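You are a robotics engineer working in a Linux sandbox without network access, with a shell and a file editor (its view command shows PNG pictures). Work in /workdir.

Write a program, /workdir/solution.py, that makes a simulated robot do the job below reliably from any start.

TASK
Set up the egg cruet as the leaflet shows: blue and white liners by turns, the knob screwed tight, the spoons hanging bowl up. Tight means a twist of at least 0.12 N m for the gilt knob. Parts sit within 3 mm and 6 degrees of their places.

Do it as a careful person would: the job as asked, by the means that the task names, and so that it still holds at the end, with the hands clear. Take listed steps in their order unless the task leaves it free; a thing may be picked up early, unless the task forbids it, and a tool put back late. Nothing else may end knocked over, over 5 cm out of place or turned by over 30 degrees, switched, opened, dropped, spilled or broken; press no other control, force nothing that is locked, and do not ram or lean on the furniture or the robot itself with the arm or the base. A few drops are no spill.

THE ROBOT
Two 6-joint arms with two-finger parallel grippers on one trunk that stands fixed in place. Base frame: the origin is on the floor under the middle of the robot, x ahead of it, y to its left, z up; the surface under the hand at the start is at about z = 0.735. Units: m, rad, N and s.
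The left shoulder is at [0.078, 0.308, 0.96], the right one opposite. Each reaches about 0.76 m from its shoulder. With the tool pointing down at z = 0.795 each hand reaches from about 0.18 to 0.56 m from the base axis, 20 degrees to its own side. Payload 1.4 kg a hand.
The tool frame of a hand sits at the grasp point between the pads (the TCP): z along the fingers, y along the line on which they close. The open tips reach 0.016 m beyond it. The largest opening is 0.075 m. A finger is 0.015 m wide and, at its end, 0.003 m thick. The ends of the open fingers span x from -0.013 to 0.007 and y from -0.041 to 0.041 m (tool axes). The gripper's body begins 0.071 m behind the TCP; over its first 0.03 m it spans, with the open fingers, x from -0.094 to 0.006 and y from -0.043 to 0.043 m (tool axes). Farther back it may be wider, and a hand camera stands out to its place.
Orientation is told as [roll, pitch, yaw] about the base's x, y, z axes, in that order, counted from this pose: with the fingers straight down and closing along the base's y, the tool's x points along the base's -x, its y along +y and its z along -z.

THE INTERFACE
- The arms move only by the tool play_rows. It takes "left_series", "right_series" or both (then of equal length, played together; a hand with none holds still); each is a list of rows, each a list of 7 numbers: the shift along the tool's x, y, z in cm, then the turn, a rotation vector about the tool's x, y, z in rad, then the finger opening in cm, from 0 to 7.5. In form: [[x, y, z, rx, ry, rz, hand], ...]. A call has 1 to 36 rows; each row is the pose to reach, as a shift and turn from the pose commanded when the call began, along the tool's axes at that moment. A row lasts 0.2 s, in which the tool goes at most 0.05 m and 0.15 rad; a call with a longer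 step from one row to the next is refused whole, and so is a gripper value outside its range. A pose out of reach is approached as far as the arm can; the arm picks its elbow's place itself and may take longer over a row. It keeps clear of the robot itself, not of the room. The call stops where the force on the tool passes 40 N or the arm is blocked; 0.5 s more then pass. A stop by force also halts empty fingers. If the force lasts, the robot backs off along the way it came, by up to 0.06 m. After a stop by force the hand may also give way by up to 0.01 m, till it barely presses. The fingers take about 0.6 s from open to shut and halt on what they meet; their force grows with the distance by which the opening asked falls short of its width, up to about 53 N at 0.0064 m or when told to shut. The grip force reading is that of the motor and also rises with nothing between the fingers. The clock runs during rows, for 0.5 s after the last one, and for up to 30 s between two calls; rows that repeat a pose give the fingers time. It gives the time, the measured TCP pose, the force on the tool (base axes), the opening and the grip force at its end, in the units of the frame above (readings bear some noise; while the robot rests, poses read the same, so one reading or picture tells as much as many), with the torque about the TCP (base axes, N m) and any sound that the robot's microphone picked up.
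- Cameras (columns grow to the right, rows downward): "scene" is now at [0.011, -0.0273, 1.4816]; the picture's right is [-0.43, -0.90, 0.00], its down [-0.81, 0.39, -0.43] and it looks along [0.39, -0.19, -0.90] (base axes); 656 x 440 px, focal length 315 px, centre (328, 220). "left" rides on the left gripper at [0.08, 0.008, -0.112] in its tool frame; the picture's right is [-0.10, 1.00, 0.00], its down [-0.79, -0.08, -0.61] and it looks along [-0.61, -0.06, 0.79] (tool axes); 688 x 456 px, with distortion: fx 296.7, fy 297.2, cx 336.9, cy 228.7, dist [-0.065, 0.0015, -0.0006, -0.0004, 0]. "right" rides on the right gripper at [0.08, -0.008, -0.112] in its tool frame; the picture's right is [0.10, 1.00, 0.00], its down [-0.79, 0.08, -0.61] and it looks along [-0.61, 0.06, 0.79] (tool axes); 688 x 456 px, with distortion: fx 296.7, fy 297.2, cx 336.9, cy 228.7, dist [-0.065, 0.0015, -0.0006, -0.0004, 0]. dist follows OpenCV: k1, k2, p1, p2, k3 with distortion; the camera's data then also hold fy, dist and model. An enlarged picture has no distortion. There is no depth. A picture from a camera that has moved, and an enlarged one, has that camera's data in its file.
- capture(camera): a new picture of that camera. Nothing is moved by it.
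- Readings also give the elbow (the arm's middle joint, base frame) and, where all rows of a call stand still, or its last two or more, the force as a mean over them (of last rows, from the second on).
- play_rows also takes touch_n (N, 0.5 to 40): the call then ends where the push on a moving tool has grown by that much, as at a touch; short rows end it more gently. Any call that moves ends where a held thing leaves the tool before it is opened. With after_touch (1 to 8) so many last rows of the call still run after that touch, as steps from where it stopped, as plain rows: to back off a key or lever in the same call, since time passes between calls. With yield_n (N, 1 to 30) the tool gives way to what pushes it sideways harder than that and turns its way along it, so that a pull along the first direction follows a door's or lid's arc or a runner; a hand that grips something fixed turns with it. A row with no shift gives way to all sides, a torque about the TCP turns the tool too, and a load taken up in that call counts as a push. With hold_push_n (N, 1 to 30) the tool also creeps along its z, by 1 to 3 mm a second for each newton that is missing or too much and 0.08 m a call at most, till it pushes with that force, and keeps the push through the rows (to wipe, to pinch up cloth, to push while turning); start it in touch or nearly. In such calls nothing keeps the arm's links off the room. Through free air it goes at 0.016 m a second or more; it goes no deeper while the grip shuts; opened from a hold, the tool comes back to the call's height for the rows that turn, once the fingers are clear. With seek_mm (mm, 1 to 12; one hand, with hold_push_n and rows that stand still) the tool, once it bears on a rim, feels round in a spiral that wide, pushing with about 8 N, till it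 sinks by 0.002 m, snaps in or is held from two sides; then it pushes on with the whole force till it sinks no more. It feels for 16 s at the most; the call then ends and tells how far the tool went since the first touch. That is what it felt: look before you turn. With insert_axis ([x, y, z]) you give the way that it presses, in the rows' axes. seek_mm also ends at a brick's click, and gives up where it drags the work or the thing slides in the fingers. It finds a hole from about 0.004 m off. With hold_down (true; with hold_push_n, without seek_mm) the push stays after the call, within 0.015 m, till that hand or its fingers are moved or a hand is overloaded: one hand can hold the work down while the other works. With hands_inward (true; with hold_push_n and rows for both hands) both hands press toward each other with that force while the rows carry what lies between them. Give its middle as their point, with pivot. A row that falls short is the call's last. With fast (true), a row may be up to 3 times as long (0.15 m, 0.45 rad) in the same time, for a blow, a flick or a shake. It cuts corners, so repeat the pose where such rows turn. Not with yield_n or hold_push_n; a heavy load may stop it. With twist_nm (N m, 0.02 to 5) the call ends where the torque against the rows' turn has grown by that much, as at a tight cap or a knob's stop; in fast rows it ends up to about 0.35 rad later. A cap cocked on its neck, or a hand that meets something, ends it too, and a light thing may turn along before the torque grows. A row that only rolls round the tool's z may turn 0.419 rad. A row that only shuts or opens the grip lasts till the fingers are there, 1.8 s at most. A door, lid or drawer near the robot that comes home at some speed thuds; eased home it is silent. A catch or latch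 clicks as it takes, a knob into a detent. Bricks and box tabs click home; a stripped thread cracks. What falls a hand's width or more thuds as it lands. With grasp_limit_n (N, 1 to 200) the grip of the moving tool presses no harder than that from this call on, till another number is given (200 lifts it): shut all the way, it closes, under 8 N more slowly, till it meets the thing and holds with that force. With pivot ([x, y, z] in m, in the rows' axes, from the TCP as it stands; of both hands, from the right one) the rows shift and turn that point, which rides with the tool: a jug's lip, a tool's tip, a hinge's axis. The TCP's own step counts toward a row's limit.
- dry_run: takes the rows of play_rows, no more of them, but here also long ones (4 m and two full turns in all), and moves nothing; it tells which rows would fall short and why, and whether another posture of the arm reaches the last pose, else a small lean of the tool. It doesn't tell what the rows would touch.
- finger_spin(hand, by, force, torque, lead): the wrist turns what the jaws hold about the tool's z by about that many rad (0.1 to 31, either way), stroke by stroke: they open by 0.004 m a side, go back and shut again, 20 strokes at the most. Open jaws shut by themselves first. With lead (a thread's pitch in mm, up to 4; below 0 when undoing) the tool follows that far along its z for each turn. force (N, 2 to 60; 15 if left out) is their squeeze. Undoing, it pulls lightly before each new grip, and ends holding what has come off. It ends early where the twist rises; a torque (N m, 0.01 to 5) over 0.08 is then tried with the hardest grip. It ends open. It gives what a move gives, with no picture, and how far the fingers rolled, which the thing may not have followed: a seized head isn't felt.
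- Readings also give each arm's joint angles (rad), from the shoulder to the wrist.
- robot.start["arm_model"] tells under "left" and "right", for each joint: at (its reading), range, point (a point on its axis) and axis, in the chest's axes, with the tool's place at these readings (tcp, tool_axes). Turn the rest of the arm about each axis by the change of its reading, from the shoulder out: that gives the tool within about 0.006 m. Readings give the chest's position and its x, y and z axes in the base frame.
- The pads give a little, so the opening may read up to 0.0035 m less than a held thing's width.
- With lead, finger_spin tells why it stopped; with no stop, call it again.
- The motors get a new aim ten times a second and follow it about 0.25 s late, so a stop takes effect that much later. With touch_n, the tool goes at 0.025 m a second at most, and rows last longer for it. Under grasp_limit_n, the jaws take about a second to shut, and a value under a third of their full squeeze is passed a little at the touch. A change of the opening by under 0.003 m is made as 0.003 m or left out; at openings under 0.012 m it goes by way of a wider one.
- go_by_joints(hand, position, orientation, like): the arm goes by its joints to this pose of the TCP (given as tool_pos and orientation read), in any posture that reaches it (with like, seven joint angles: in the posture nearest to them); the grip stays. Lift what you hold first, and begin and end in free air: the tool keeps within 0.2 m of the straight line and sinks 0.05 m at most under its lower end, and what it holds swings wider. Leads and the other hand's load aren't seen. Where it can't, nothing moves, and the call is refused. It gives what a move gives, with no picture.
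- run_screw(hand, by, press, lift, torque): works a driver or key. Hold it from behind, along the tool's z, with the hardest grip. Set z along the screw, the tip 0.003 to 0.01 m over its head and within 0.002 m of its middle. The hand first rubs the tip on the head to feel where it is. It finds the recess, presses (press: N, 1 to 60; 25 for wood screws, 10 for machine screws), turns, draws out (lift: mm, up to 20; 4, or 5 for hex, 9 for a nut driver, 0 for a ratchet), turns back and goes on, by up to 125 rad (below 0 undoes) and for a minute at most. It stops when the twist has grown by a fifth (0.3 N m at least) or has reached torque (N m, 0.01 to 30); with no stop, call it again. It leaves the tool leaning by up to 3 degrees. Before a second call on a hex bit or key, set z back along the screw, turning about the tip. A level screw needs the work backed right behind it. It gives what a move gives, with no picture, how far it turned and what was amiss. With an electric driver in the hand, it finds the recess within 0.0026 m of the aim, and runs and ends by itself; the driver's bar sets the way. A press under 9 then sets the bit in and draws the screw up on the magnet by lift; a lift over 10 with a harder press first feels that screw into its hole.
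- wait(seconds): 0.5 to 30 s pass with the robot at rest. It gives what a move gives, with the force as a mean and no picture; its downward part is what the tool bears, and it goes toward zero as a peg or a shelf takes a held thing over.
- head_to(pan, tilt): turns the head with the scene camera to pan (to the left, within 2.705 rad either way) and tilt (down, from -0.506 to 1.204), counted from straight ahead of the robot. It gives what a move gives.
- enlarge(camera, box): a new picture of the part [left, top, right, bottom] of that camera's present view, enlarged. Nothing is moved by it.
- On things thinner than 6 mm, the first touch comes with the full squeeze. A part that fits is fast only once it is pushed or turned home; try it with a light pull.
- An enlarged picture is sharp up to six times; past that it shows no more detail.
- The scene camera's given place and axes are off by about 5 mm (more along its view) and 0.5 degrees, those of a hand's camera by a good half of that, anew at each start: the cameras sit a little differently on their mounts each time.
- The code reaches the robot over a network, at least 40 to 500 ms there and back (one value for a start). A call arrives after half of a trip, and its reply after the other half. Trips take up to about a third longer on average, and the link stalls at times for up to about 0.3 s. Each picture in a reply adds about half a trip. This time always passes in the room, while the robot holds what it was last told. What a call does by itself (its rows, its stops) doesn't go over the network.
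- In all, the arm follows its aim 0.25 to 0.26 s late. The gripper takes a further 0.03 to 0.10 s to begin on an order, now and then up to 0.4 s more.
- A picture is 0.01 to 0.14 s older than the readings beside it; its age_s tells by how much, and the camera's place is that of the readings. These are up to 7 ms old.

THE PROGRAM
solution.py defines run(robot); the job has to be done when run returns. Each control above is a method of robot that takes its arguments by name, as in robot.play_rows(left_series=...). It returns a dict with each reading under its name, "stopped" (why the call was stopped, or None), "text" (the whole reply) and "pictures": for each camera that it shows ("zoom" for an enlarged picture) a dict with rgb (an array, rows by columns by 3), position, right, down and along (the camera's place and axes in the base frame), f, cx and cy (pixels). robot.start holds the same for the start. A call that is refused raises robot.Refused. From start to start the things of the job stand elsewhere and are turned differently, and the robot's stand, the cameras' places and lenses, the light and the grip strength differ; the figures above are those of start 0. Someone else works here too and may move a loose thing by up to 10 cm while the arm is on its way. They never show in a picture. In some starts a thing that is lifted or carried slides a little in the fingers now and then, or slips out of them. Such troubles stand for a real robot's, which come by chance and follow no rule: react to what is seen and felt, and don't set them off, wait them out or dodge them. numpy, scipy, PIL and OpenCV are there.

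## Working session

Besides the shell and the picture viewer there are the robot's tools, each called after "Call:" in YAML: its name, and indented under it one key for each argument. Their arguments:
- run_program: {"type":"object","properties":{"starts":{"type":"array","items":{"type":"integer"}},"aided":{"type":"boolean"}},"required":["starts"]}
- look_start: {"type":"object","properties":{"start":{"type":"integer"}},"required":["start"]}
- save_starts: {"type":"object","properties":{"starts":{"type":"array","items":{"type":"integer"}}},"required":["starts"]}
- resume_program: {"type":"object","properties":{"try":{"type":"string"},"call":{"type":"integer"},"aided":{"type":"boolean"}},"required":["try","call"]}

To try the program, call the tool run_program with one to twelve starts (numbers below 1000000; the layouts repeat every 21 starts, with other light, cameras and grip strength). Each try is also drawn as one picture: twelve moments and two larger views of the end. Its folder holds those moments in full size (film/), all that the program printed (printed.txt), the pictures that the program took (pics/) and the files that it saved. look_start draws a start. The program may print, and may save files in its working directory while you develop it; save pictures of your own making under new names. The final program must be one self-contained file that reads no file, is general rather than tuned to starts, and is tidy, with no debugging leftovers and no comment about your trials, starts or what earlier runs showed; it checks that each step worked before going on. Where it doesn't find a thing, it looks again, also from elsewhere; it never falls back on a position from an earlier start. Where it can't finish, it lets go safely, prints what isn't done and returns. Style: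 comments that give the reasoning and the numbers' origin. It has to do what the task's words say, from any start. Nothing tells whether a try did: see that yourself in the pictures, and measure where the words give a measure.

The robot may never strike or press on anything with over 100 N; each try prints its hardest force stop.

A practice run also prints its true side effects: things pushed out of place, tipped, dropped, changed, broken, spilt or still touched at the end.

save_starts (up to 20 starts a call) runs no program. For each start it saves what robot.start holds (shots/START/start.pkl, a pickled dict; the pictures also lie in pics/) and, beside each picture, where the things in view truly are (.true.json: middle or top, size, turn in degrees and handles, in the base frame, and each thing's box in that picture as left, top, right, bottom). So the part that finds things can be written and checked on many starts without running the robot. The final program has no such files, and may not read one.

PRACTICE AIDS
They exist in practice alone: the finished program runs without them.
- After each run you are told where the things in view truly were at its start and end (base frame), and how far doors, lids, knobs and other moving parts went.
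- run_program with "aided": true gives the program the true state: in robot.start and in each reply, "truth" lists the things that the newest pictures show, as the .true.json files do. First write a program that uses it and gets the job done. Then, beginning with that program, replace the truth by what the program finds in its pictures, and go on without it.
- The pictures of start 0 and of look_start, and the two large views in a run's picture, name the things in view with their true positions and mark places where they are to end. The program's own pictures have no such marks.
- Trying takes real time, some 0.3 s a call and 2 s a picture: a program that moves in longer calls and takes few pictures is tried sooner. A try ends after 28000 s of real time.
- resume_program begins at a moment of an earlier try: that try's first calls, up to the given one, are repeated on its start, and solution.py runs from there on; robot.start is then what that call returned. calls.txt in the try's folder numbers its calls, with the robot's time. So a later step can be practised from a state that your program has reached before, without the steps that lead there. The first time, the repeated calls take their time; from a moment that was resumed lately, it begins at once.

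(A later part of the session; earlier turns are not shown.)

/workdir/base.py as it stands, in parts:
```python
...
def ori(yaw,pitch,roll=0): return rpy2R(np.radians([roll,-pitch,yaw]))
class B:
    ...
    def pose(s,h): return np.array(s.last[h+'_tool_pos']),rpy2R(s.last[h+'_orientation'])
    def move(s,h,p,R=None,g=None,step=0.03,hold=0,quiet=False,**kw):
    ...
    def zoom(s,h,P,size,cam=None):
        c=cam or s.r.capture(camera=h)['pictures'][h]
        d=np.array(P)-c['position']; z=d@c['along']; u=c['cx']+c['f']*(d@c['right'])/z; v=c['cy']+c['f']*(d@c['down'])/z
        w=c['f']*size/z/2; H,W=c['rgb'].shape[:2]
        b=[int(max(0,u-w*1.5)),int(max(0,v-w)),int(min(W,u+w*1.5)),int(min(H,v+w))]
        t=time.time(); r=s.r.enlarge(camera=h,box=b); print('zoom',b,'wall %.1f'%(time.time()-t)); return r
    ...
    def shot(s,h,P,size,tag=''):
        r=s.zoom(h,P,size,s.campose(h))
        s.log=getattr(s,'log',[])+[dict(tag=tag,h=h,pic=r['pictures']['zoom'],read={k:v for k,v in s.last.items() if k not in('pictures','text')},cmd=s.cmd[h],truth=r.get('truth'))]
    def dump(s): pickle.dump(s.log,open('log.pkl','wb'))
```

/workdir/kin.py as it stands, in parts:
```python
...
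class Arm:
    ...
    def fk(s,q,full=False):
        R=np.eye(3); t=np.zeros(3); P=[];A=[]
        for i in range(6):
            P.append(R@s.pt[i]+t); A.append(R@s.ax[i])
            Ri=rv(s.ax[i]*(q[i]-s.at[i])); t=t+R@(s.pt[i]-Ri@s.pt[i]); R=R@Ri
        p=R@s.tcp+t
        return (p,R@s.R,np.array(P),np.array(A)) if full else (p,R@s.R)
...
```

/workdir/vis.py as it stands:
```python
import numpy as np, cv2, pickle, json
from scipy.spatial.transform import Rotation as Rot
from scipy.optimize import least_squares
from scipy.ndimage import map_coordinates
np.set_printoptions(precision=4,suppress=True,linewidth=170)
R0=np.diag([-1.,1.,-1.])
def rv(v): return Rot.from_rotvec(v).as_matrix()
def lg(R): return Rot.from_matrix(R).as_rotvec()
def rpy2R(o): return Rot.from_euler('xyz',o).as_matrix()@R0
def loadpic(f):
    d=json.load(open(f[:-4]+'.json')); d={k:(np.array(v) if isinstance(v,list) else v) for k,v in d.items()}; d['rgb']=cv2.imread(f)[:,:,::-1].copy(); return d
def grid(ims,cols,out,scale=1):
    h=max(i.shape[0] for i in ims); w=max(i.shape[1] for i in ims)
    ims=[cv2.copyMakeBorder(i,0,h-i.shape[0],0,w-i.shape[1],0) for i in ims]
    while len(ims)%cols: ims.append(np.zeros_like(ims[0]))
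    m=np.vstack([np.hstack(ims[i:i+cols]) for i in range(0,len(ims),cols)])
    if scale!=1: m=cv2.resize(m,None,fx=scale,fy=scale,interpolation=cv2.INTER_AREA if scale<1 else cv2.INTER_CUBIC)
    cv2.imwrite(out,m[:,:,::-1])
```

```bash
cd /workdir; grep -v zoom runs/006_start4/printed.txt | head -42 | cut -c1-150; python3 -c "
from vis import *
L=pickle.load(open('runs/006_start4/log.pkl','rb'))
print(len(L))
grid([L[i]['pic']['rgb'] for i in (0,1,3,4,5,6)],2,'pics/a.png')
grid([L[i]['pic']['rgb'] for i in (7,8,11,12,13,14)],2,'pics/b.png')
"
```

```text
move right [ 0.3  -0.35  0.97] n 6 err mm [-0.1 -1.7  1.3] deg [-0.1146 -0.1146 -0.0001] F [-1.7, -0.2, -1.5] stop None t 1.8 wall 0.7 []
move right [ 0.33 -0.24  0.92] n 5 err mm [0.1 0.3 1.4] deg [ 0.1165 -0.0521 -0.1603] F [2.3, -0.8, 0.4] stop None t 3.3 wall 0.5 []
move right [ 0.35  -0.225  0.87 ] n 4 err mm [-1.1 -0.1  0. ] deg [ 0.0307 -0.1145  0.0115] F [0.8, -0.6, 1.3] stop None t 4.6 wall 0.5 []
move right [ 0.36 -0.22  0.84] n 2 err mm [1.5 0.8 0.4] deg [ 0.1424 -0.182  -0.0718] F [-1.7, -1.4, 3.3] stop None t 6.0 wall 0.4 []
move right [ 0.36 -0.22  0.92] n 3 err mm [ 0.1  0.4 -4.2] deg [-0.2627  0.665  -0.069 ] F [-1.6, 0.8, -1.7] stop None t 7.5 wall 0.4 []
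move right [ 0.38 -0.37  0.9 ] n 6 err mm [-0.1 -0.2  0.9] deg [-0.0661  0.0929  0.1214] F [3.1, -0.8, 1.2] stop None t 9.2 wall 0.5 []
move right [ 0.38 -0.37  0.81] n 3 err mm [ 3.7 -0.4  2.7] deg [-0.1972 -0.2759  0.0265] F [0.2, -1.5, 2.0] stop None t 10.4 wall 0.4 []
move right [ 0.4  -0.37  0.86] n 2 err mm [ 0.1  0.6 -0.5] deg [0.003  0.488  0.0071] F [0.2, 0.0, -2.3] stop None t 11.6 wall 0.3 []
move right [ 0.56 -0.48  0.86] n 7 err mm [1.8 1.5 1.4] deg [-0.07   -0.1941  0.3475] F [-6.1, 4.1, 0.2] stop None t 13.6 wall 0.6 []
move right [ 0.57  -0.49   0.815] n 2 err mm [3.3 0.3 2.1] deg [-0.2264 -0.1766  0.1196] F [0.9, 0.3, 0.6] stop None t 14.5 wall 0.3 []
move right [ 0.58 -0.46  0.9 ] n 4 err mm [-2.1 -1.6  0.7] deg [-0.0136 -0.3406  0.0525] F [-8.4, 3.1, -1.9] stop None t 16.1 wall 0.4 []
move right [ 0.5  -0.3   0.96] n 7 err mm [ 0.7  2.9 -1.4] deg [-0.1039  0.1336 -0.0483] F [6.3, -0.2, 1.6] stop None t 18.0 wall 0.5 []
move right [ 0.5  -0.1   0.94] n 7 err mm [0.8 1.2 3.3] deg [ 0.0935 -0.2009 -0.0763] F [-1.6, -0.7, 0.7] stop None t 19.9 wall 0.6 []
move right [ 0.51 -0.11  0.86] n 3 err mm [0.6 1.9 2. ] deg [ 0.1559 -0.3337  0.0956] F [0.3, 1.3, 1.8] stop None t 21.1 wall 0.3 []
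move right [ 0.45 -0.1   0.94] n 4 err mm [-0.6 -3.  -1.3] deg [-0.0385  0.0831 -0.3055] F [-3.8, -2.1, -2.7] stop None t 22.9 wall 0.4 []
move right [ 0.33 -0.33  0.9 ] n 9 err mm [ 0.6  3.  -0.5] deg [-0.2258  0.03    0.2467] F [-2.1, -1.0, -0.6] stop None t 25.2 wall 0.6 []
mode 0 [1.5291 0.8972 2.435 ] [-0.1709  0.4972  2.835 ] [-0.2709  0.4972  2.935 ] None
mode 0 [-0.1662  1.7448  2.5024] [-0.3662  1.8448  2.3024] [-0.4662  1.7448  2.4024] None
mode 0 [ 1.0216 -0.1306  2.0808] [ 0.8216 -0.0306  1.5808] [ 0.7216 -0.0306  1.6808] None
mode 0 [ 0.3793  1.0261 -0.0022] [-0.0207  0.6261  1.7978] [-0.6207  0.6261  0.9978] None
mode 0 [ 0.2301 -0.6487  0.6526] [0.7301 0.2513 1.0526] [0.5301 0.1513 1.1526] None
mode 0 [1.5036 0.5048 1.3591] [0.7036 1.3048 0.1591] [0.6036 1.3048 0.2591] None
mode 1 [ 0.0624 -0.6715  1.244 ] [ 1.3624 -1.1715  0.744 ] [ 1.3624 -0.0715  0.444 ] None
mode 1 [0.0424 0.7394 2.8607] [0.6424 0.1394 2.2607] [0.5424 0.2394 2.2607] None
mode 1 [0.9125 0.0822 2.6003] [0.6125 0.2822 2.0003] [0.5125 0.2822 2.0003] None
mode 1 [1.0521 1.7107 1.1686] [-0.1479  0.9107  1.4686] [-0.2479  1.0107  1.4686] None
mode 1 [1.3557 1.2574 2.2257] [0.4557 0.4574 1.7257] [0.3557 0.4574 1.7257] None
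mode 1 [ 0.6087 -0.236   2.0697] [0.4087 0.264  0.3697] [0.3087 0.164  0.4697] None
mode 2 [0.3317 0.8637 1.263 ] [0.6317 0.2637 2.163 ] [0.5317 0.2637 2.163 ] None
mode 2 [0.639  0.3869 0.7379] [ 0.339  -0.0131  2.3379] [ 0.339  -0.3131  1.4379] None
mode 2 [ 0.1124 -0.2763  1.3471] [1.1124 0.2237 2.0471] [1.0124 0.2237 2.0471] None
mode 2 [-0.748  -0.5714  1.8225] [-0.948  -0.0714  2.3225] [-1.048  -0.0714  2.3225] None
mode 2 [-0.2355  1.101   1.9175] [-0.0355  0.201   1.9175] [-0.1355  0.201   1.9175] None
mode 2 [0.4961 0.7072 2.0384] [0.3961 0.3072 2.1384] [0.2961 0.3072 2.1384] None
mode 3 [-0.3768 -0.7593  1.8588] [ 0.1232 -0.5593  1.9588] [ 0.0232 -0.4593  2.0588] None
mode 3 [-0.6874  0.928   1.3426] [-0.2874  0.428   2.7426] [-0.3874  0.628   2.8426] None
mode 3 [ 0.6809 -0.9381  2.4412] [-0.2191 -0.1381  1.4412] [-0.3191 -0.1381  1.5412] None
mode 3 [-0.1584 -0.4194  1.2972] [ 0.6416 -0.0194  0.2972] [ 0.5416 -0.3194  0.2972] None
mode 3 [0.3699 0.552  0.9532] [-0.8301  0.752   1.3532] [-0.8301  0.752   1.3532] None
mode 3 [0.4622 0.1979 0.2375] [-0.4378  0.0979  0.8375] [-0.5378 -0.1021  0.8375] None
mode 0 [ 0.9636 -1.1105  0.73  ] [ 0.3636 -0.3105  0.33  ] [ 0.3636 -0.0105  0.03  ] None
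mode 0 [ 0.7102 -0.3098  1.7286] [0.7102 0.4902 1.4286] [0.6102 0.1902 1.5286] None
15
```

View /workdir/pics/a.png

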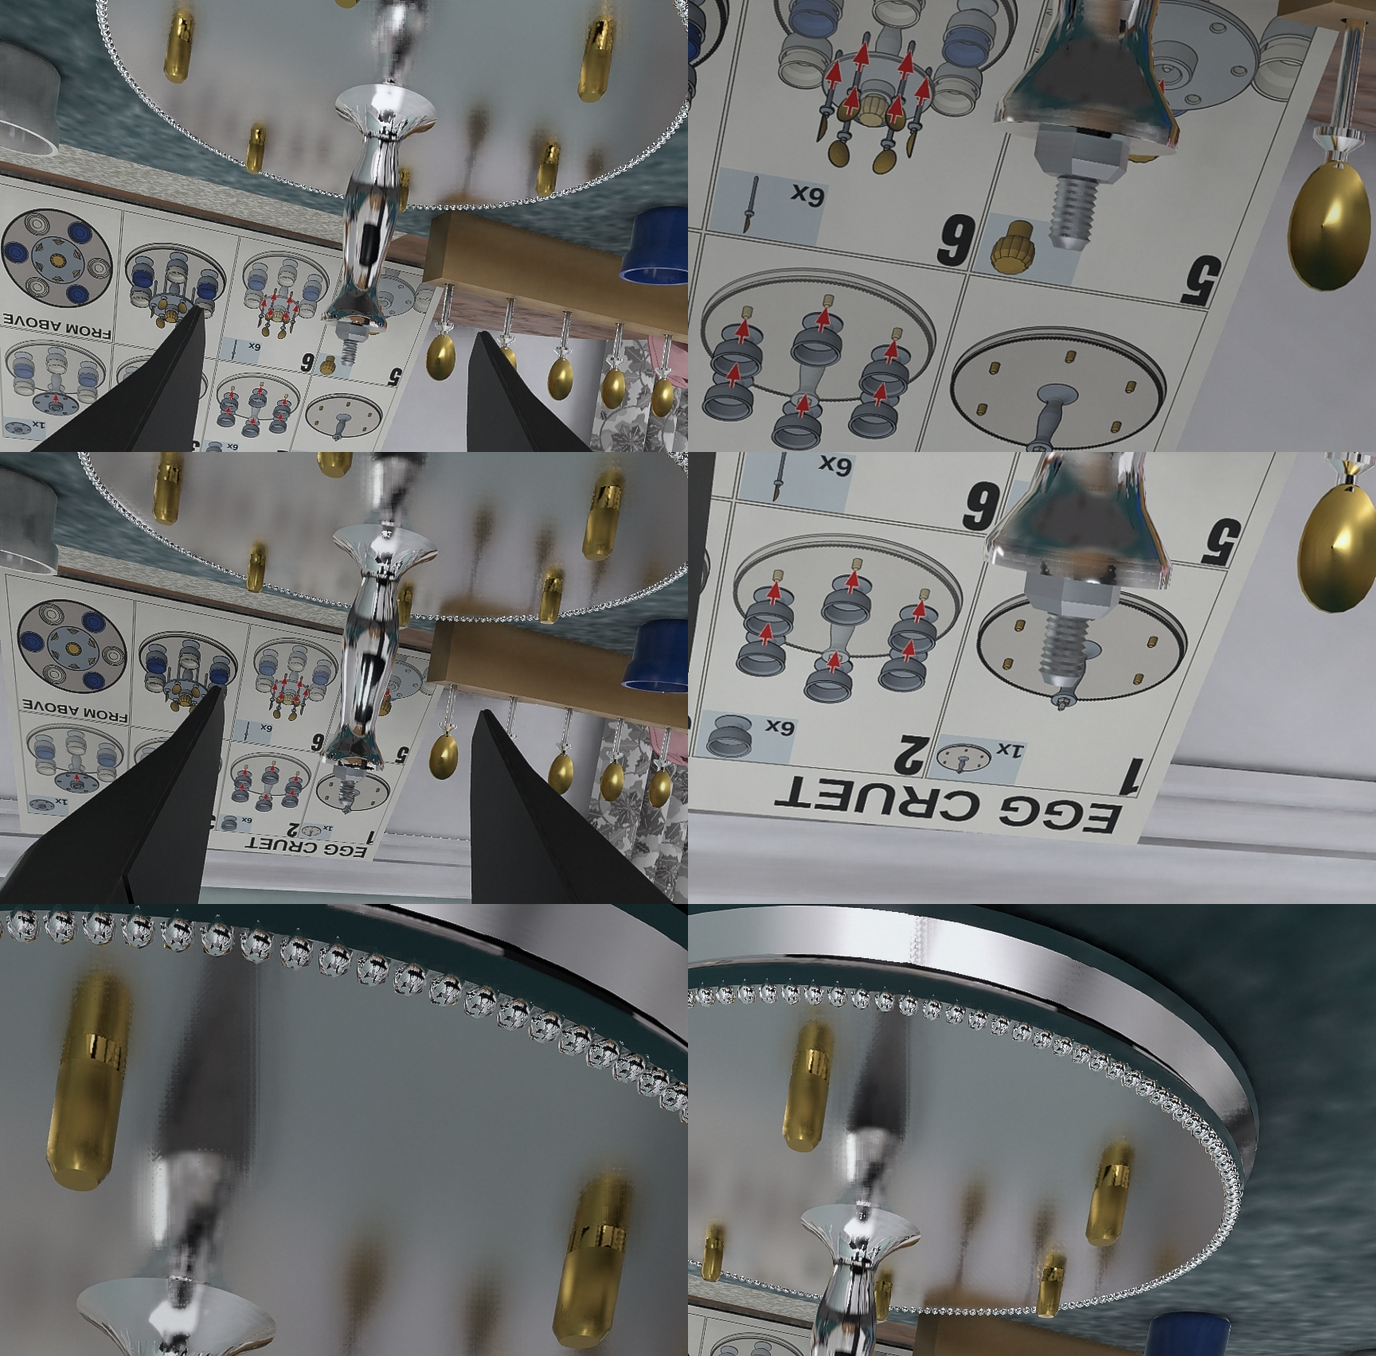

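View /workdir/pics/b.png

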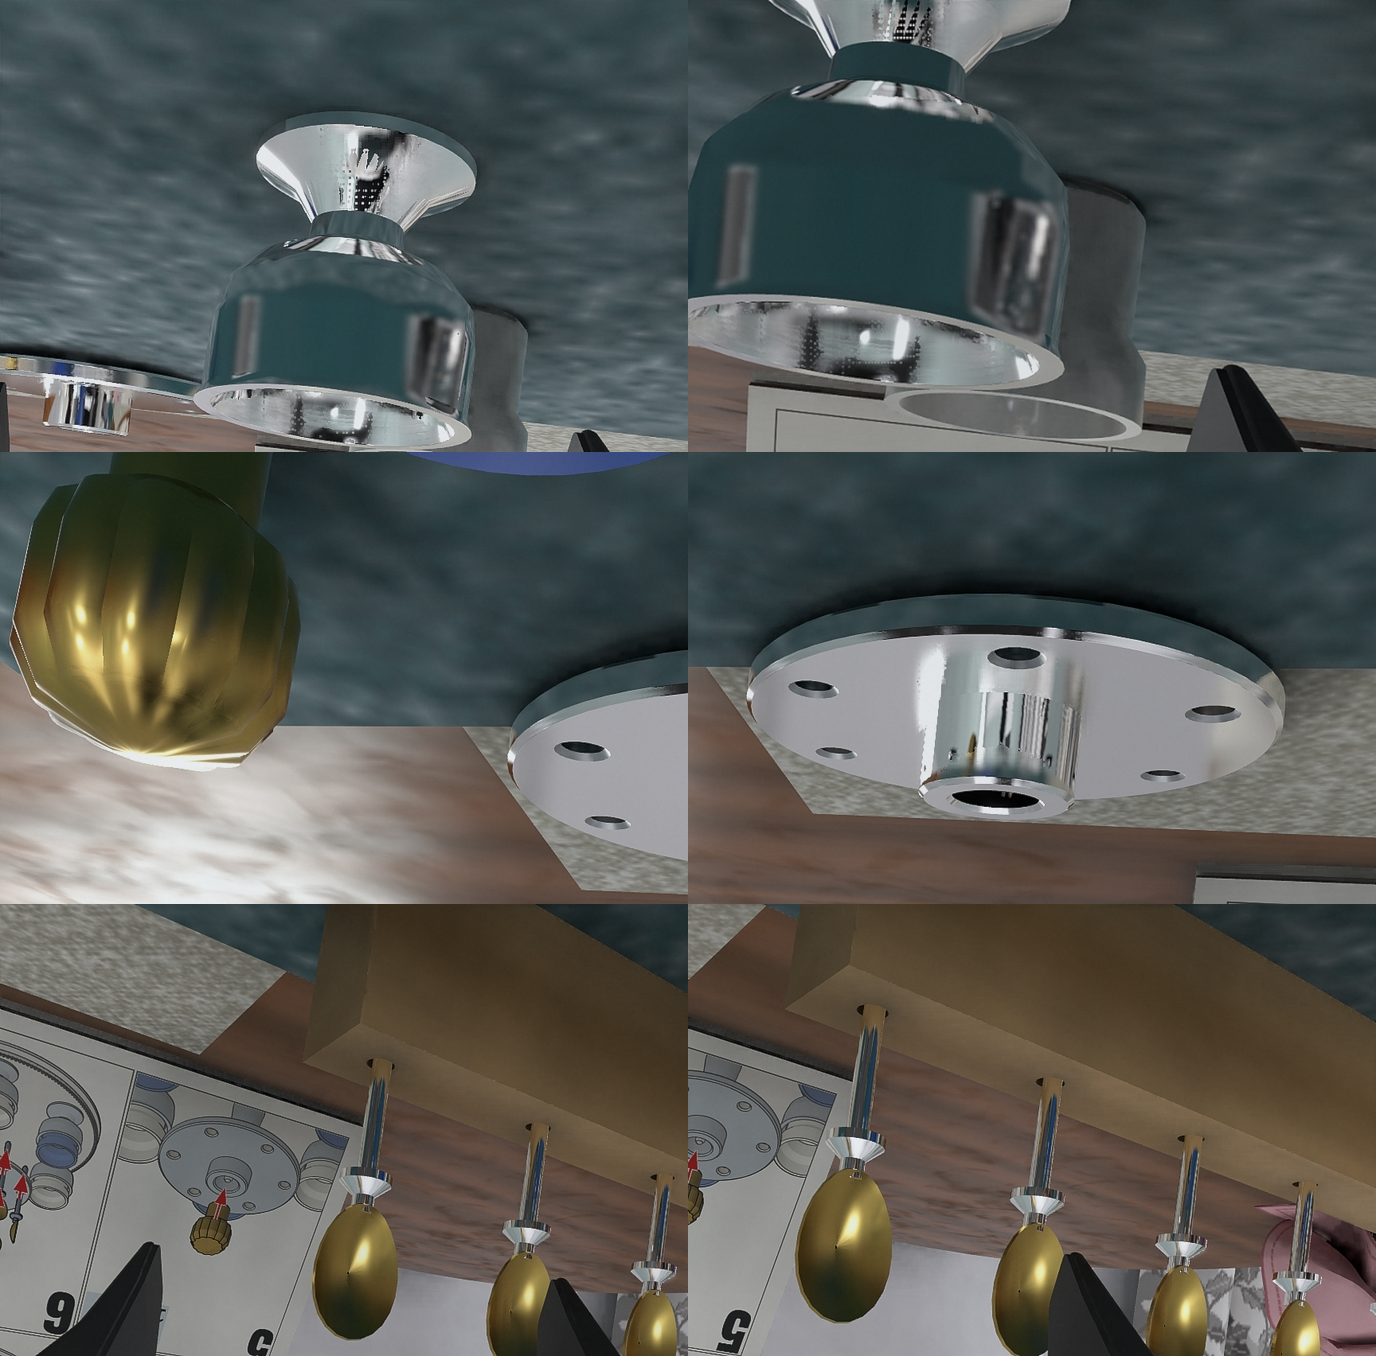

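```bash
cd /workdir; cat >> vis.py <<'E'
class View:
    def __init__(s,pic):
        s.rgb=pic['rgb']; im=cv2.GaussianBlur(pic['rgb'].astype(np.float32),(0,0),0.8)
        s.f,s.c=pic['f'],np.array([pic['cx'],pic['cy']])
        M=np.c_[pic['right'],pic['down'],pic['along']]; u,_,vt=np.linalg.svd(M); s.R=u@vt; s.t=np.array(pic['position'])
        lum=im.mean(2); s.ch={'lum':np.log(lum+20),'gold':(im[...,0]+im[...,1]-2*im[...,2])/(im.sum(2)+45)}
        s.h,s.w=lum.shape
    def px(s,X): return s.c-0.5+s.f*X[...,:2]/X[...,2:]
    def look(s,ch,P): return map_coordinates(s.ch[ch],[P[...,1],P[...,0]],order=1,mode='nearest')
    def edges(s,ch,P,N,rng,sign):
        d=np.arange(-rng-1,rng+1.01,0.5)
        v=s.look(ch,P[:,None]+d[None,:,None]*N[:,None]); g=v[:,2:]-v[:,:-2]; d=d[1:-1]
        g=np.abs(g) if sign==0 else g*sign
        k=np.argmax((g*np.exp(-0.5*(d/rng)**2))[:,1:-1],1)+1; i=np.arange(len(P))
        a,b,c=g[i,k-1],g[i,k],g[i,k+1]
        off=d[k]+0.5*np.clip(0.5*(a-c)/np.minimum(a-2*b+c,-1e-6),-1,1)
        ins=(P[:,0]>3)&(P[:,0]<s.w-4)&(P[:,1]>3)&(P[:,1]<s.h-4)
        return off,np.where(ins,b,0)
def circ(r,z,n=60,c=(0,0)):
    a=np.arange(n)*2*np.pi/n; return np.c_[c[0]+r*np.cos(a),c[1]+r*np.sin(a),np.full(n,z)]
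def normals(P):
    t=np.roll(P,-1,0)-np.roll(P,1,0); n=np.c_[t[:,1],-t[:,0]]; n/=np.linalg.norm(n,axis=1)[:,None]+1e-9
    return n*np.sign(((P-P.mean(0))*n).sum())
E
cat > ba.py <<'E'
from vis import *
L=pickle.load(open('runs/005_start4/log.pkl','rb'))
V=[View(l['pic']) for l in L]
def blobs(v):
    m=(v.ch['gold']>0.2).astype(np.uint8); n,lab,st,ce=cv2.connectedComponentsWithStats(m)
    return np.array([ce[i] for i in range(1,n) if 8<st[i,4]<1500])
v=V[0]; B=blobs(v)
d=np.c_[(B-v.c+0.5)/v.f,np.ones(len(B))]@v.R.T; P=v.t+d*((0.765-v.t[2])/d[:,2])[:,None]
P=P[np.linalg.norm(P[:,:2]-[0.415,-0.205],axis=1)<0.1]; C=P.mean(0); print(P,C,np.linalg.norm(P-C,axis=1),np.degrees(np.arctan2(*(P-C)[:,1::-1].T))%60)
yaw=np.angle(np.exp(6j*np.arctan2(*(P-C)[:,1::-1].T)).sum())/6
Rs=rv([0,0,yaw]); ts=np.r_[C[:2],0.759]
dims=np.array([0.078,0.013,0.003,0.105,0.001])  # peg circle, peg top, peg radius, rim r, rim z
def pegs(D): return circ(D[0],0,6)
poses=[]
for v in V:
    R=v.R.T@Rs; t=v.R.T@(ts-v.t); X=(pegs(dims)+[0,0,0.006])@R.T+t; p=v.px(X); B=blobs(v)
    best=None
    for b in B:
        for q in p:
            if np.linalg.norm(b-q)>v.f*0.13: continue
            e=np.linalg.norm((p+b-q)[:,None]-B[None],axis=2); sc=np.minimum(e.min(1),25).sum()
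            if best is None or sc<best[0]: best=(sc,e.argmin(1),e.min(1)<25)
    k=best[2]; Bm=B[best[1]][k]
    f=lambda x:np.r_[(v.px((X[k]-t)@rv(x[:3]).T+t+x[3:])-Bm).ravel(),x[:3]/0.05,x[3:]/0.02]
    x=least_squares(f,np.zeros(6)).x; poses.append((rv(x[:3])@R,t+x[3:]))
def model(D):
    A=[circ(D[3],D[4],120)]
    for c in pegs(D): A.append(np.vstack([circ(D[2]-0.001,D[1],48,c),circ(D[2],D[1]-0.0015,48,c),circ(D[2],0.002,48,c)]))
    return A
def measure(v,R,t,D,rng):
    A=model(D); out=[]
    P=v.px(A[0]@R.T+t); N=normals(P); off,g=v.edges('lum',P,N,rng,-1)
    cam=-R.T@t; far=((A[0]-cam)[:,:2]*A[0][:,:2]).sum(1)>0.0
    k=np.where((g>0.08)&far)[0]; out.append((0,k,P[k]+off[k,None]*N[k],N[k],0.7))
    a=np.arange(24)*np.pi/12; N=np.c_[np.cos(a),np.sin(a)]
    for j in range(1,7):
        Q=v.px(A[j]@R.T+t); i=np.argmax(N@Q.T,1); off,g=v.edges('gold',Q[i],N,rng,-1)
        k=(g>0.03)&(i<96); out.append((j,i[k],Q[i][k]+off[k,None]*N[k],N[k],1))
    return out
def res(v,R,t,A,M): return np.concatenate([w*((v.px(A[j][i]@R.T+t)-Q)*N).sum(1) for j,i,Q,N,w in M])
for it,rng in enumerate([10,8,6,4,3,3,2,2,2,2]):
    H=np.zeros((5,5)); gsum=np.zeros(5); tot=[]; parts=[]
    for n,v in enumerate(V):
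        R,t=poses[n]; M=measure(v,R,t,dims,rng)
        f=lambda x:res(v,rv(x[:3])@R,t+x[3:6],model(dims+x[6:]),M)
        r=f(np.zeros(11)); J=np.array([(f(np.eye(11)[i]*1e-5)-r)/1e-5 for i in range(11)]).T
        w=1/(1+(r/(0.25*rng))**2); A_=J.T@(J*w[:,None]); b_=J.T@(w*r); tot.append(np.median(abs(r)))
        Pi=np.linalg.inv(A_[:6,:6]); H+=A_[6:,6:]-A_[6:,:6]@Pi@A_[:6,6:]; gsum+=b_[6:]-A_[6:,:6]@Pi@b_[:6]; parts.append((Pi,A_[:6,6:],b_[:6]))
    H[0,0]+=1e16; H[4,4]+=1e16; dD=-np.linalg.solve(H,gsum); dims=dims+dD
    for n,(Pi,Ax,b_) in enumerate(parts):
        x=-Pi@(b_+Ax@dD); poses[n]=(rv(x[:3])@poses[n][0],poses[n][1]+x[3:])
    print(rng,dims*1000,np.mean(tot),np.max(tot))
pickle.dump((poses,dims),open('ba.pkl','wb'))
ims=[]
for n in (0,4,30,40):
    v=V[n]; im=v.rgb.copy(); R,t=poses[n]
    for A in model(dims):
        for p in v.px(A@R.T+t)[::1 if len(A)==120 else 4]: im[int(np.clip(round(p[1]),0,v.h-1)),int(np.clip(round(p[0]),0,v.w-1))]=(255,0,0)
    ims.append(im)
grid(ims,2,'pics/a.png')
for n,v in enumerate(V):
    R,t=poses[n]; Rw=v.R@R; print(n,v.R@t+v.t,np.degrees(lg(Rw)))
E
python3 ba.py
```

```text
[[ 0.4922 -0.2481  0.765 ]
 [ 0.4916 -0.1691  0.765 ]
 [ 0.4232 -0.2863  0.765 ]
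 [ 0.4237 -0.1294  0.765 ]
 [ 0.3553 -0.2463  0.765 ]
 [ 0.3559 -0.1681  0.765 ]] [ 0.4237 -0.2079  0.765 ] [0.0795 0.0782 0.0784 0.0785 0.0784 0.0785] [29.6004 29.7394 29.6662 29.9327 29.3475 29.5536]
10 [ 78.      11.1639   3.5026 103.849    1.    ] 1.4165756320355056 3.4564413866410324
8 [ 78.      11.5514   3.5415 103.957    1.    ] 0.18546088866868868 0.668015757289316
6 [ 78.      11.6199   3.5347 103.9584   1.    ] 0.13256964979825156 0.28594515282022837
4 [ 78.      11.6221   3.5319 103.9532   1.    ] 0.12905107622281214 0.24471654888025166
3 [ 78.      11.6155   3.5317 103.9484   1.    ] 0.1275696748916695 0.2269870489835749
3 [ 78.      11.6131   3.532  103.9478   1.    ] 0.1258763211025093 0.21650548279285176
2 [ 78.      11.6069   3.5331 103.9439   1.    ] 0.12618558848405206 0.22308800812872018
2 [ 78.      11.6046   3.5337 103.9431   1.    ] 0.12507598973012807 0.22480239567070115
2 [ 78.      11.6037   3.5338 103.9426   1.    ] 0.12521487710544663 0.2281597852706869
2 [ 78.      11.6032   3.5341 103.9425   1.    ] 0.12527820292740358 0.23302598592275656
0 [ 0.4218 -0.2068  0.7668] [-0.1673 -0.3244 29.6178]
1 [ 0.4202 -0.2062  0.7686] [-0.3736 -0.6671 29.582 ]
2 [ 0.4236 -0.1893  0.7558] [ 2.1924 -1.4964 26.2949]
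3 [ 0.4224 -0.1897  0.7555] [ 2.4621 -1.4528 26.2986]
4 [ 0.4182 -0.1872  0.7538] [ 2.6345 -1.3259 26.3646]
5 [ 0.419  -0.1881  0.7538] [ 2.5775 -1.4154 26.2405]
6 [ 0.4169 -0.1891  0.7539] [ 2.3505 -1.2072 26.3188]
7 [ 0.4131 -0.1895  0.7528] [ 2.6462 -0.9823 26.2139]
8 [ 0.4127 -0.1924  0.754 ] [ 2.5289 -1.129  26.504 ]
9 [ 0.4108 -0.1929  0.7529] [ 2.5251 -0.5604 26.2898]
10 [ 0.4123 -0.1954  0.7536] [ 2.3142 -0.7265 26.3245]
11 [ 0.4116 -0.1935  0.753 ] [ 2.4141 -0.9379 26.1922]
12 [ 0.4199 -0.1922  0.76  ] [ 2.9547 -0.8348 26.764 ]
13 [ 0.4192 -0.1902  0.7597] [ 2.9168 -0.7719 27.101 ]
14 [ 0.4213 -0.1881  0.7594] [ 3.229  -1.3753 27.1673]
15 [ 0.4221 -0.1906  0.7598] [ 3.4666 -1.2857 26.9986]
16 [ 0.4256 -0.1887  0.7597] [ 3.4093 -1.9224 27.1849]
17 [ 0.4265 -0.1903  0.76  ] [ 3.3211 -1.8169 26.9125]
18 [ 0.4264 -0.1899  0.7587] [ 3.3104 -2.5214 26.8993]
19 [ 0.4263 -0.1909  0.7576] [ 3.4442 -2.5302 27.0067]
20 [ 0.4325 -0.1978  0.7594] [ 1.9615 -2.1278 26.0508]
21 [ 0.433  -0.1953  0.7589] [ 1.9219 -2.3446 26.3725]
22 [ 0.4347 -0.2023  0.7611] [ 1.2617 -2.7223 26.0748]
23 [ 0.4328 -0.1995  0.7604] [ 1.8221 -2.2835 26.3332]
24 [ 0.4256 -0.1916  0.7565] [ 2.4168 -1.6127 26.6815]
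25 [ 0.4275 -0.1937  0.7579] [ 2.3625 -1.8307 26.1043]
26 [ 0.4216 -0.1879  0.7579] [ 2.7034 -1.0861 26.5968]
27 [ 0.4223 -0.1898  0.7584] [ 2.5345 -1.0532 26.2461]
28 [ 0.4232 -0.1881  0.7539] [ 2.2153 -1.9342 26.281 ]
29 [ 0.4243 -0.1893  0.7539] [ 2.3858 -2.0179 26.2372]
30 [ 0.422 -0.19   0.764] [ 4.0091 -1.2923 28.2943]
31 [ 0.4253 -0.1917  0.7661] [ 3.9082 -1.4853 28.2147]
32 [ 0.4208 -0.1877  0.7686] [ 4.3168 -1.3759 29.3196]
33 [ 0.4206 -0.1878  0.7679] [ 4.3899 -1.2424 29.4021]
34 [ 0.4202 -0.1886  0.7564] [ 3.4993 -0.788  26.7685]
35 [ 0.4231 -0.1898  0.758 ] [ 3.1668 -1.3198 26.6489]
36 [ 0.4205 -0.1878  0.7562] [ 2.4715 -1.4159 26.2188]
37 [ 0.42   -0.1903  0.756 ] [ 2.3612 -1.0788 26.0037]
38 [ 0.4233 -0.1897  0.7582] [ 2.8622 -1.3994 26.6682]
39 [ 0.4231 -0.1902  0.7573] [ 2.8864 -1.198  26.6054]
40 [ 0.4235 -0.1915  0.7579] [ 2.8969 -1.3963 26.4401]
41 [ 0.423  -0.1896  0.7579] [ 2.8112 -1.3474 26.7004]
42 [ 0.4228 -0.1894  0.7578] [ 2.823  -1.2767 26.7122]
43 [ 0.4231 -0.1904  0.7582] [ 2.8108 -1.3391 26.6199]
44 [ 0.4233 -0.1901  0.7578] [ 2.8162 -1.2952 26.6436]
45 [ 0.4234 -0.1901  0.7577] [ 2.8532 -1.3123 26.6153]
46 [ 0.4237 -0.1913  0.7582] [ 2.8104 -1.3888 26.3404]
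47 [ 0.4228 -0.1898  0.7579] [ 2.811  -1.3037 26.9839]
48 [ 0.423  -0.1892  0.758 ] [ 2.8917 -1.3294 26.7189]
49 [ 0.4227 -0.19    0.758 ] [ 2.7108 -1.3812 26.654 ]
50 [ 0.423  -0.1902  0.7581] [ 2.7547 -1.3482 26.666 ]
51 [ 0.4232 -0.1909  0.7578] [ 3.0494 -1.3579 26.4467]
```

```bash
cd /workdir; cat > kcal.py <<'E'
from vis import *
from kin import Arm
L=pickle.load(open('runs/005_start4/log.pkl','rb')); poses,dims=pickle.load(open('ba.pkl','rb'))
st=pickle.load(open('shots/4/start.pkl','rb')); a=Arm(st,'right')
D=[]
for l,(R,t) in list(zip(L,poses))[2:]:
    rd=l['read']; q=np.array(rd['right_joint angles'])[a.idx]; p=np.array(rd['right_tool_pos']); Rt=rpy2R(rd['right_orientation'])
    pp,RR,P,A=a.fk(q,True); v=View(l['pic'])
    D.append(dict(q=q,p=p,R=Rt,P=P,A=A,Rc=v.R,tc=v.t,Ro=R,to=t,e=(pp-p,lg(RR@Rt.T))))
print('fk err',np.array([d['e'][0] for d in D]).std(0)*1000,np.array([d['e'][0] for d in D]).mean(0)*1000,np.degrees(np.array([d['e'][1] for d in D]).std(0)))
print('mount',np.array([d['R'].T@(d['tc']-d['p']) for d in D]).mean(0),np.array([d['R'].T@(d['tc']-d['p']) for d in D]).std(0))
def grav(d):
    P,A=d['P'],d['A']; m=[(1,(P[1]+P[2])/2,1.2),(2,(P[2]+P[3])/2,1.0),(3,P[4],0.45),(4,P[5],0.4),(5,d['p']+d['R']@[-0.04,0,-0.1],0.7)]
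    return np.array([sum(A[j]@np.cross(c-P[j],[0,0,-9.81*w]) for k,c,w in m if k>=j) for j in range(6)])
for d in D: d['g']=grav(d)
def resid(x,use):
    out=[]
    for d in D:
        dq=x[:6]+use[0]*x[18:24]*d['g']+use[1]*x[24:30]*np.tanh(d['g']/0.05)
        R=np.eye(3); t=np.zeros(3)
        for j in range(6):
            Ri=rv(d['A'][j]*dq[j]); t=t+R@(d['P'][j]-Ri@d['P'][j]); R=R@Ri
        Rc=R@d['Rc']@rv(x[6:9]); tc=R@(d['tc']+d['Rc']@x[9:12])+t
        Rw=Rc@d['Ro']; tw=Rc@d['to']*(1+x[16])+tc
        out.append(np.r_[(tw-[0.42,-0.207,0.76]-x[12:15])*1000,lg(Rw@rv([0,0,-np.pi/6-x[15]]))*200])
    return np.array(out)
sig=np.r_[[0.04]*6,[0.005]*3,[0.003]*3,[0.002,0.002,0.01],0.001,0.01,1,[0.01]*6,[0.02]*6]
for use in ((0,0),(1,0),(0,1),(1,1)):
    r=least_squares(lambda x:np.r_[resid(x,use).ravel()/0.5,x/sig],np.zeros(30)); x=r.x; E=resid(x,use)
    print(use,'rms',E.std(0)); print('  off deg',np.degrees(x[:6]),'cam',np.degrees(x[6:9]),x[9:12]*1000,'stand',x[12:15]*1000,'scale',x[16],'\n  flex deg/Nm',np.degrees(x[18:24]),'play',np.degrees(x[24:30]))
for d,e in zip(D,E): print(d['q'].round(2),d['g'].round(2),e.round(1))
E
python3 kcal.py
```

```text
fk err [0.2367 0.2163 0.2839] [ 0.0824 -0.1563 -0.0551] [0.0439 0.0716 0.0631]
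mount [ 0.0806 -0.0079 -0.1115] [0.0003 0.0003 0.0003]
(0, 0) rms [0.6173 0.7294 0.5602 0.3903 0.5405 0.5149]
  off deg [ 0.3648 -0.3846  1.0572  0.8794  2.2239 -3.3358] cam [-0.0678 -0.1937 -0.1893] [-0.1763  1.915  -5.852 ] stand [-7.7827 -1.4224 -1.3024] scale 0.007908716096038205 
  flex deg/Nm [0. 0. 0. 0. 0. 0.] play [0. 0. 0. 0. 0. 0.]
(1, 0) rms [0.5936 0.7319 0.452  0.3952 0.5234 0.5137]
  off deg [ 0.3444 -0.9971  2.1596  1.0924  2.2105 -3.3588] cam [-0.1042 -0.1928 -0.1878] [-0.1633  0.6093 -4.1344] stand [-8.5303 -1.7488 -0.7623] scale 0.00598746383895518 
  flex deg/Nm [-0.      0.0362 -0.2237  0.5332  0.5552  0.0445] play [0. 0. 0. 0. 0. 0.]
(0, 1) rms [0.6208 0.7288 0.5516 0.3874 0.532  0.513 ]
  off deg [ 0.3583 -0.301   0.7786  0.2977  2.2215 -3.3288] cam [-0.0695 -0.1919 -0.1925] [-0.1737  1.7478 -5.6019] stand [-7.7229 -1.4586 -1.0282] scale 0.00689137780644854 
  flex deg/Nm [-0.  0. -0.  0. -0. -0.] play [-0.     -0.0753  0.1947  0.6651  0.0039  0.3557]
(1, 1) rms [0.5955 0.7303 0.4471 0.3953 0.5177 0.5111]
  off deg [ 0.3406 -0.7986  1.7458  0.7081  2.21   -3.3469] cam [-0.1041 -0.1925 -0.1906] [-0.1632  0.5697 -4.0256] stand [-8.506 -1.778 -0.258] scale 0.005008742903506055 
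  flex deg/Nm [-0.      0.0363 -0.2435  0.5392  0.4581  0.0058] play [-0.     -0.1997  0.4364  0.4707  0.0041  0.465 ]
[0.19 0.78 1.03 1.33 1.56 0.19] [ 0.   10.96  5.23  0.16  0.01 -0.  ] [-0.8  0.5  0.1 -0.8  0.5  0.1]
[0.24 0.69 1.1  1.35 1.56 0.24] [ 0.   10.39  5.22  0.15  0.01 -0.  ] [-0.3 -0.2  0.  -0.1  0.4  0.2]
[ 0.32  0.8   0.94  1.4   1.57 -0.19] [ 0.   11.06  5.22  0.16 -0.   -0.  ] [-0.   0.8  0.1  0.4  0.   0.4]
[ 0.32  0.87  0.88  1.39  1.57 -0.19] [ 0.   11.43  5.21  0.15 -0.   -0.  ] [ 1.1  0.2  0.5  0.3 -0.2  0. ]
[ 0.35  0.7   1.1   1.35  1.57 -0.69] [ 0.   10.46  5.21  0.14 -0.02 -0.  ] [ 0.1  0.3 -0.1 -0.  -0.2  0.4]
[ 0.44  0.65  1.19  1.3   1.57 -0.6 ] [ 0.   10.15  5.21  0.14 -0.01 -0.  ] [ 0.1  0.6  0.1  0.6 -0.1 -0. ]
[ 0.48  0.5   1.5   1.15  1.57 -1.09] [ 0.    9.02  5.13  0.15 -0.02 -0.  ] [ 0.3  1.2  0.6  0.8 -0.9  1. ]
[ 0.51  0.47  1.47  1.21  1.57 -1.06] [ 0.    8.87  5.18  0.15 -0.02 -0.  ] [-0.3  0.1 -0.2  0.2  0.6  0.2]
[ 0.49  0.4   1.52  1.22  1.57 -1.44] [ 0.    8.4   5.2   0.16 -0.02 -0.  ] [ 0.3 -1.5 -0.2  0.   0.2  0.3]
[ 0.49  0.47  1.47  1.21  1.57 -1.43] [ 0.    8.87  5.2   0.17 -0.03 -0.  ] [-0.  -0.1 -0.4  0.5 -0.4 -0.2]
[ 0.19  0.28  1.78  0.86  1.31 -0.84] [ 0.    7.71  5.44  0.53  0.13 -0.  ] [ 0.1 -0.8  0.2  0.1 -0.3 -0.8]
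[ 0.2   0.28  1.76  0.87  1.31 -0.82] [ 0.    7.72  5.48  0.54  0.13 -0.  ] [-0.5  0.8 -0.  -0.1 -0.2  0.3]
[ 0.28  0.18  1.82  0.8   1.48 -0.23] [ 0.    7.19  5.69  0.71  0.04 -0.  ] [ 0.2 -0.2  0.4 -0.5 -1.  -0.2]
[ 0.25  0.17  1.9   0.74  1.48 -0.26] [ 0.    6.99  5.59  0.69  0.05 -0.  ] [ 0.1 -0.9  0.1  0.3 -0.2 -0.7]
[0.26 0.19 1.86 0.75 1.66 0.25] [ 0.    7.2   5.63  0.71 -0.04  0.  ] [-0.4  0.4 -0.1 -0.2 -0.  -0.2]
[0.24 0.22 1.8  0.78 1.66 0.23] [ 0.    7.49  5.67  0.71 -0.04 -0.  ] [-0.  -1.8  0.3 -0.5  0.4 -1.2]
[0.37 0.2  1.8  0.92 1.84 0.87] [ 0.    7.14  5.5   0.52 -0.13 -0.  ] [ 0.3  0.3  0.7  0.2 -0.8 -0.3]
[0.37 0.24 1.83 0.84 1.84 0.87] [ 0.    7.36  5.44  0.54 -0.13 -0.  ] [ 0.3 -0.1 -0.2  0.5 -0.6 -0. ]
[0.01 0.48 1.47 1.19 1.57 1.04] [ 0.    8.96  5.19  0.16  0.02 -0.  ] [-0.5 -0.7 -0.7 -0.1  0.6 -0.7]
[0.01 0.57 1.38 1.19 1.57 1.06] [0.   9.58 5.18 0.16 0.02 0.  ] [ 0.3  1.1 -0.4 -0.  -0.1  0.5]
[-0.01  0.34  1.72  1.09  1.57  1.56] [0.   7.82 5.08 0.16 0.03 0.  ] [ 1.8 -1.  -0.3 -1.3 -1.6 -0.5]
[-0.    0.34  1.64  1.16  1.57  1.57] [ 0.    7.91  5.17  0.18  0.03 -0.  ] [-0.5  0.5 -1.   0.   0.3  0.3]
[0.16 0.62 1.26 1.25 1.57 0.69] [ 0.    9.95  5.22  0.16  0.02 -0.  ] [-1.4  0.6 -0.5  0.   1.1  1.5]
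[0.14 0.6  1.24 1.3  1.57 0.66] [0.   9.83 5.21 0.14 0.02 0.  ] [-0.5 -1.3  0.5  0.3  0.5 -0.4]
[0.16 0.7  1.12 1.26 1.32 0.17] [ 0.   10.59  5.3   0.23  0.15 -0.01] [ 0.2  1.2 -0.1  0.4 -0.3  0.6]
[0.13 0.7  1.08 1.33 1.32 0.14] [ 0.   10.56  5.28  0.21  0.15 -0.01] [ 0.1 -0.8  0.   0.  -0.2 -0.5]
[0.26 0.89 0.76 1.5  1.72 0.26] [ 0.   11.48  5.14  0.14 -0.08  0.  ] [-1.7 -0.1  0.5 -0.8  0.5 -0.1]
[0.27 0.8  0.94 1.45 1.72 0.27] [ 0.   10.97  5.12  0.07 -0.08  0.  ] [ 0.5  0.6  0.   0.3 -0.1  0.1]
[ 0.27 -0.22  2.43  0.28  1.49  0.06] [ 0.    4.03  5.81  1.15  0.04 -0.  ] [-0.2 -0.6 -0.  -0.3  0.2 -0.2]
[ 0.16 -0.15  2.4   0.26  1.43 -0.03] [ 0.    4.48  5.73  1.13  0.07 -0.  ] [ 0.8 -0.9  0.2 -0.   0.4 -0.5]
[ 0.29 -0.51  2.76 -0.01  1.52  0.09] [ 0.    2.04  6.03  1.43  0.02 -0.  ] [-0.3  0.6  0.9  0.   0.2 -0.3]
[ 0.29 -0.52  2.77 -0.    1.53  0.1 ] [ 0.    1.97  6.04  1.44  0.02 -0.  ] [-0.4  0.4  0.3  0.1  0.7 -0. ]
[0.27 0.35 1.58 1.   1.48 0.03] [ 0.    8.35  5.53  0.49  0.06 -0.  ] [-0.7 -0.3 -1.2  0.8  1.6 -0.2]
[ 0.22  0.45  1.52  0.96  1.47 -0.02] [ 0.    9.07  5.49  0.48  0.06 -0.  ] [ 0.7 -0.8  0.   0.4  0.1 -0.5]
[ 0.25  0.96  0.71  1.5   1.47 -0.02] [ 0.   11.79  5.13  0.12  0.06 -0.  ] [ 1.5  0.3  1.5  0.4 -0.6  0.1]
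[ 0.22  0.84  0.85  1.49  1.47 -0.05] [ 0.   11.21  5.11  0.07  0.06 -0.  ] [-0.3 -1.1  0.3  0.2  0.4 -0.4]
[ 0.19  0.52  1.47  1.02  1.46 -0.06] [ 0.    9.4   5.36  0.37  0.07 -0.  ] [ 0.   0.8  0.2  0.3 -0.1  0.3]
[ 0.19  0.5   1.48  1.02  1.46 -0.06] [ 0.    9.31  5.37  0.38  0.07 -0.  ] [-0.   0.1 -0.8  0.1  0.5 -0. ]
[ 0.19  0.52  1.47  1.02  1.46 -0.06] [ 0.    9.41  5.36  0.36  0.07 -0.  ] [ 0.4 -1.  -0.1  0.4 -0.1 -0.5]
[ 0.19  0.5   1.48  1.02  1.46 -0.06] [ 0.    9.32  5.38  0.38  0.07 -0.  ] [-0.3  0.6 -0.3 -0.1 -0.   0.3]
[ 0.19  0.5   1.47  1.03  1.46 -0.06] [ 0.    9.33  5.39  0.38  0.07 -0.  ] [-0.3  0.7 -0.3 -0.1  0.2  0.3]
[ 0.19  0.52  1.47  1.02  1.46 -0.06] [ 0.    9.42  5.35  0.36  0.07 -0.  ] [ 0.1  0.3  0.2  0.1 -0.   0.2]
[ 0.19  0.51  1.47  1.02  1.46 -0.06] [ 0.    9.37  5.38  0.38  0.07 -0.  ] [ 0.2  0.  -0.2 -0.1  0.1  0.1]
[ 0.19  0.51  1.46  1.03  1.46 -0.06] [ 0.    9.38  5.39  0.38  0.07 -0.  ] [ 0.2 -0.1 -0.3  0.   0.1  0. ]
[ 0.19  0.51  1.47  1.02  1.46 -0.06] [ 0.    9.35  5.37  0.37  0.07 -0.  ] [ 0.7 -0.9  0.3  0.  -0.2 -0.9]
[ 0.19  0.51  1.47  1.03  1.46 -0.06] [ 0.    9.37  5.37  0.37  0.07 -0.  ] [-0.5  0.6 -0.2 -0.   0.2  1.4]
[ 0.19  0.51  1.48  1.02  1.46 -0.06] [ 0.    9.35  5.38  0.38  0.07 -0.  ] [-0.3  1.1 -0.2  0.2  0.1  0.4]
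[ 0.19  0.52  1.47  1.02  1.46 -0.06] [ 0.    9.4   5.37  0.37  0.06 -0.  ] [-0.4  0.4  0.1 -0.3 -0.2  0.2]
[ 0.19  0.52  1.47  1.02  1.46 -0.06] [ 0.    9.41  5.36  0.37  0.07 -0.  ] [-0.2  0.3  0.1 -0.1 -0.   0.3]
[ 0.19  0.51  1.48  1.02  1.47 -0.05] [ 0.    9.36  5.37  0.37  0.06 -0.  ] [ 0.1 -0.5 -0.2  0.8  0.2 -0.5]
```

```bash
cd /workdir; cat base.py > solution.py; cat >> solution.py <<'E'
def run(robot):
    b=B(robot); h='right'; b.log=[]
    def sc(P,size):
        c=robot.capture(camera='scene')['pictures']['scene']; r=b.zoom('scene',P,size,c)
        b.log.append(dict(pic=r['pictures']['zoom'],read={k:v for k,v in b.last.items() if k not in('pictures','text')}))
    robot.head_to(pan=-0.2,tilt=0.8)
    b.move(h,[0.35,-0.3,1.0],ori(0,20))
    b.move(h,[0.45,-0.2,1.05],ori(30,60))
    b.move(h,[0.45,0.0,1.05],ori(60,90))
    for g in (7.5,1.0):
        b.move(h,[0.45,0.0,1.05],g=g,hold=4); p,R=b.pose(h); sc(p+R@[-0.02,0,-0.07],0.26)
    for ang in (-0.8,-1.57,0.8,1.57,2.0):
        b.move(h,[0.45,0.0,1.05],ori(60,90)@rv([0,0,ang]),g=7.5 if ang!=1.57 else 1.0,hold=3); p,R=b.pose(h); sc(p+R@[-0.02,0,-0.07],0.26)
    b.move(h,[0.45,-0.15,1.05],ori(30,60))
    b.move(h,[0.44,-0.21,0.93],ori(15,10))
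    for g in (7.5,4.5,2.0,0.0):
        b.move(h,[0.44,-0.21,0.93],g=g,hold=4); p,R=b.pose(h); b.shot(h,p+R@[-0.01,0,-0.01],0.075); print(b.last['right_grip_width'],b.last['right_grasp_force'])
    b.move(h,[0.55,-0.28,0.95],ori(0,30),g=7.5)
    b.move(h,[0.62,-0.33,0.9],ori(0,40))
    b.shot(h,[0.745,-0.36,0.8],0.05)
    b.shot(h,[0.745,-0.36,0.8],0.12)
    b.dump()
E
```

```text
(no output)
```

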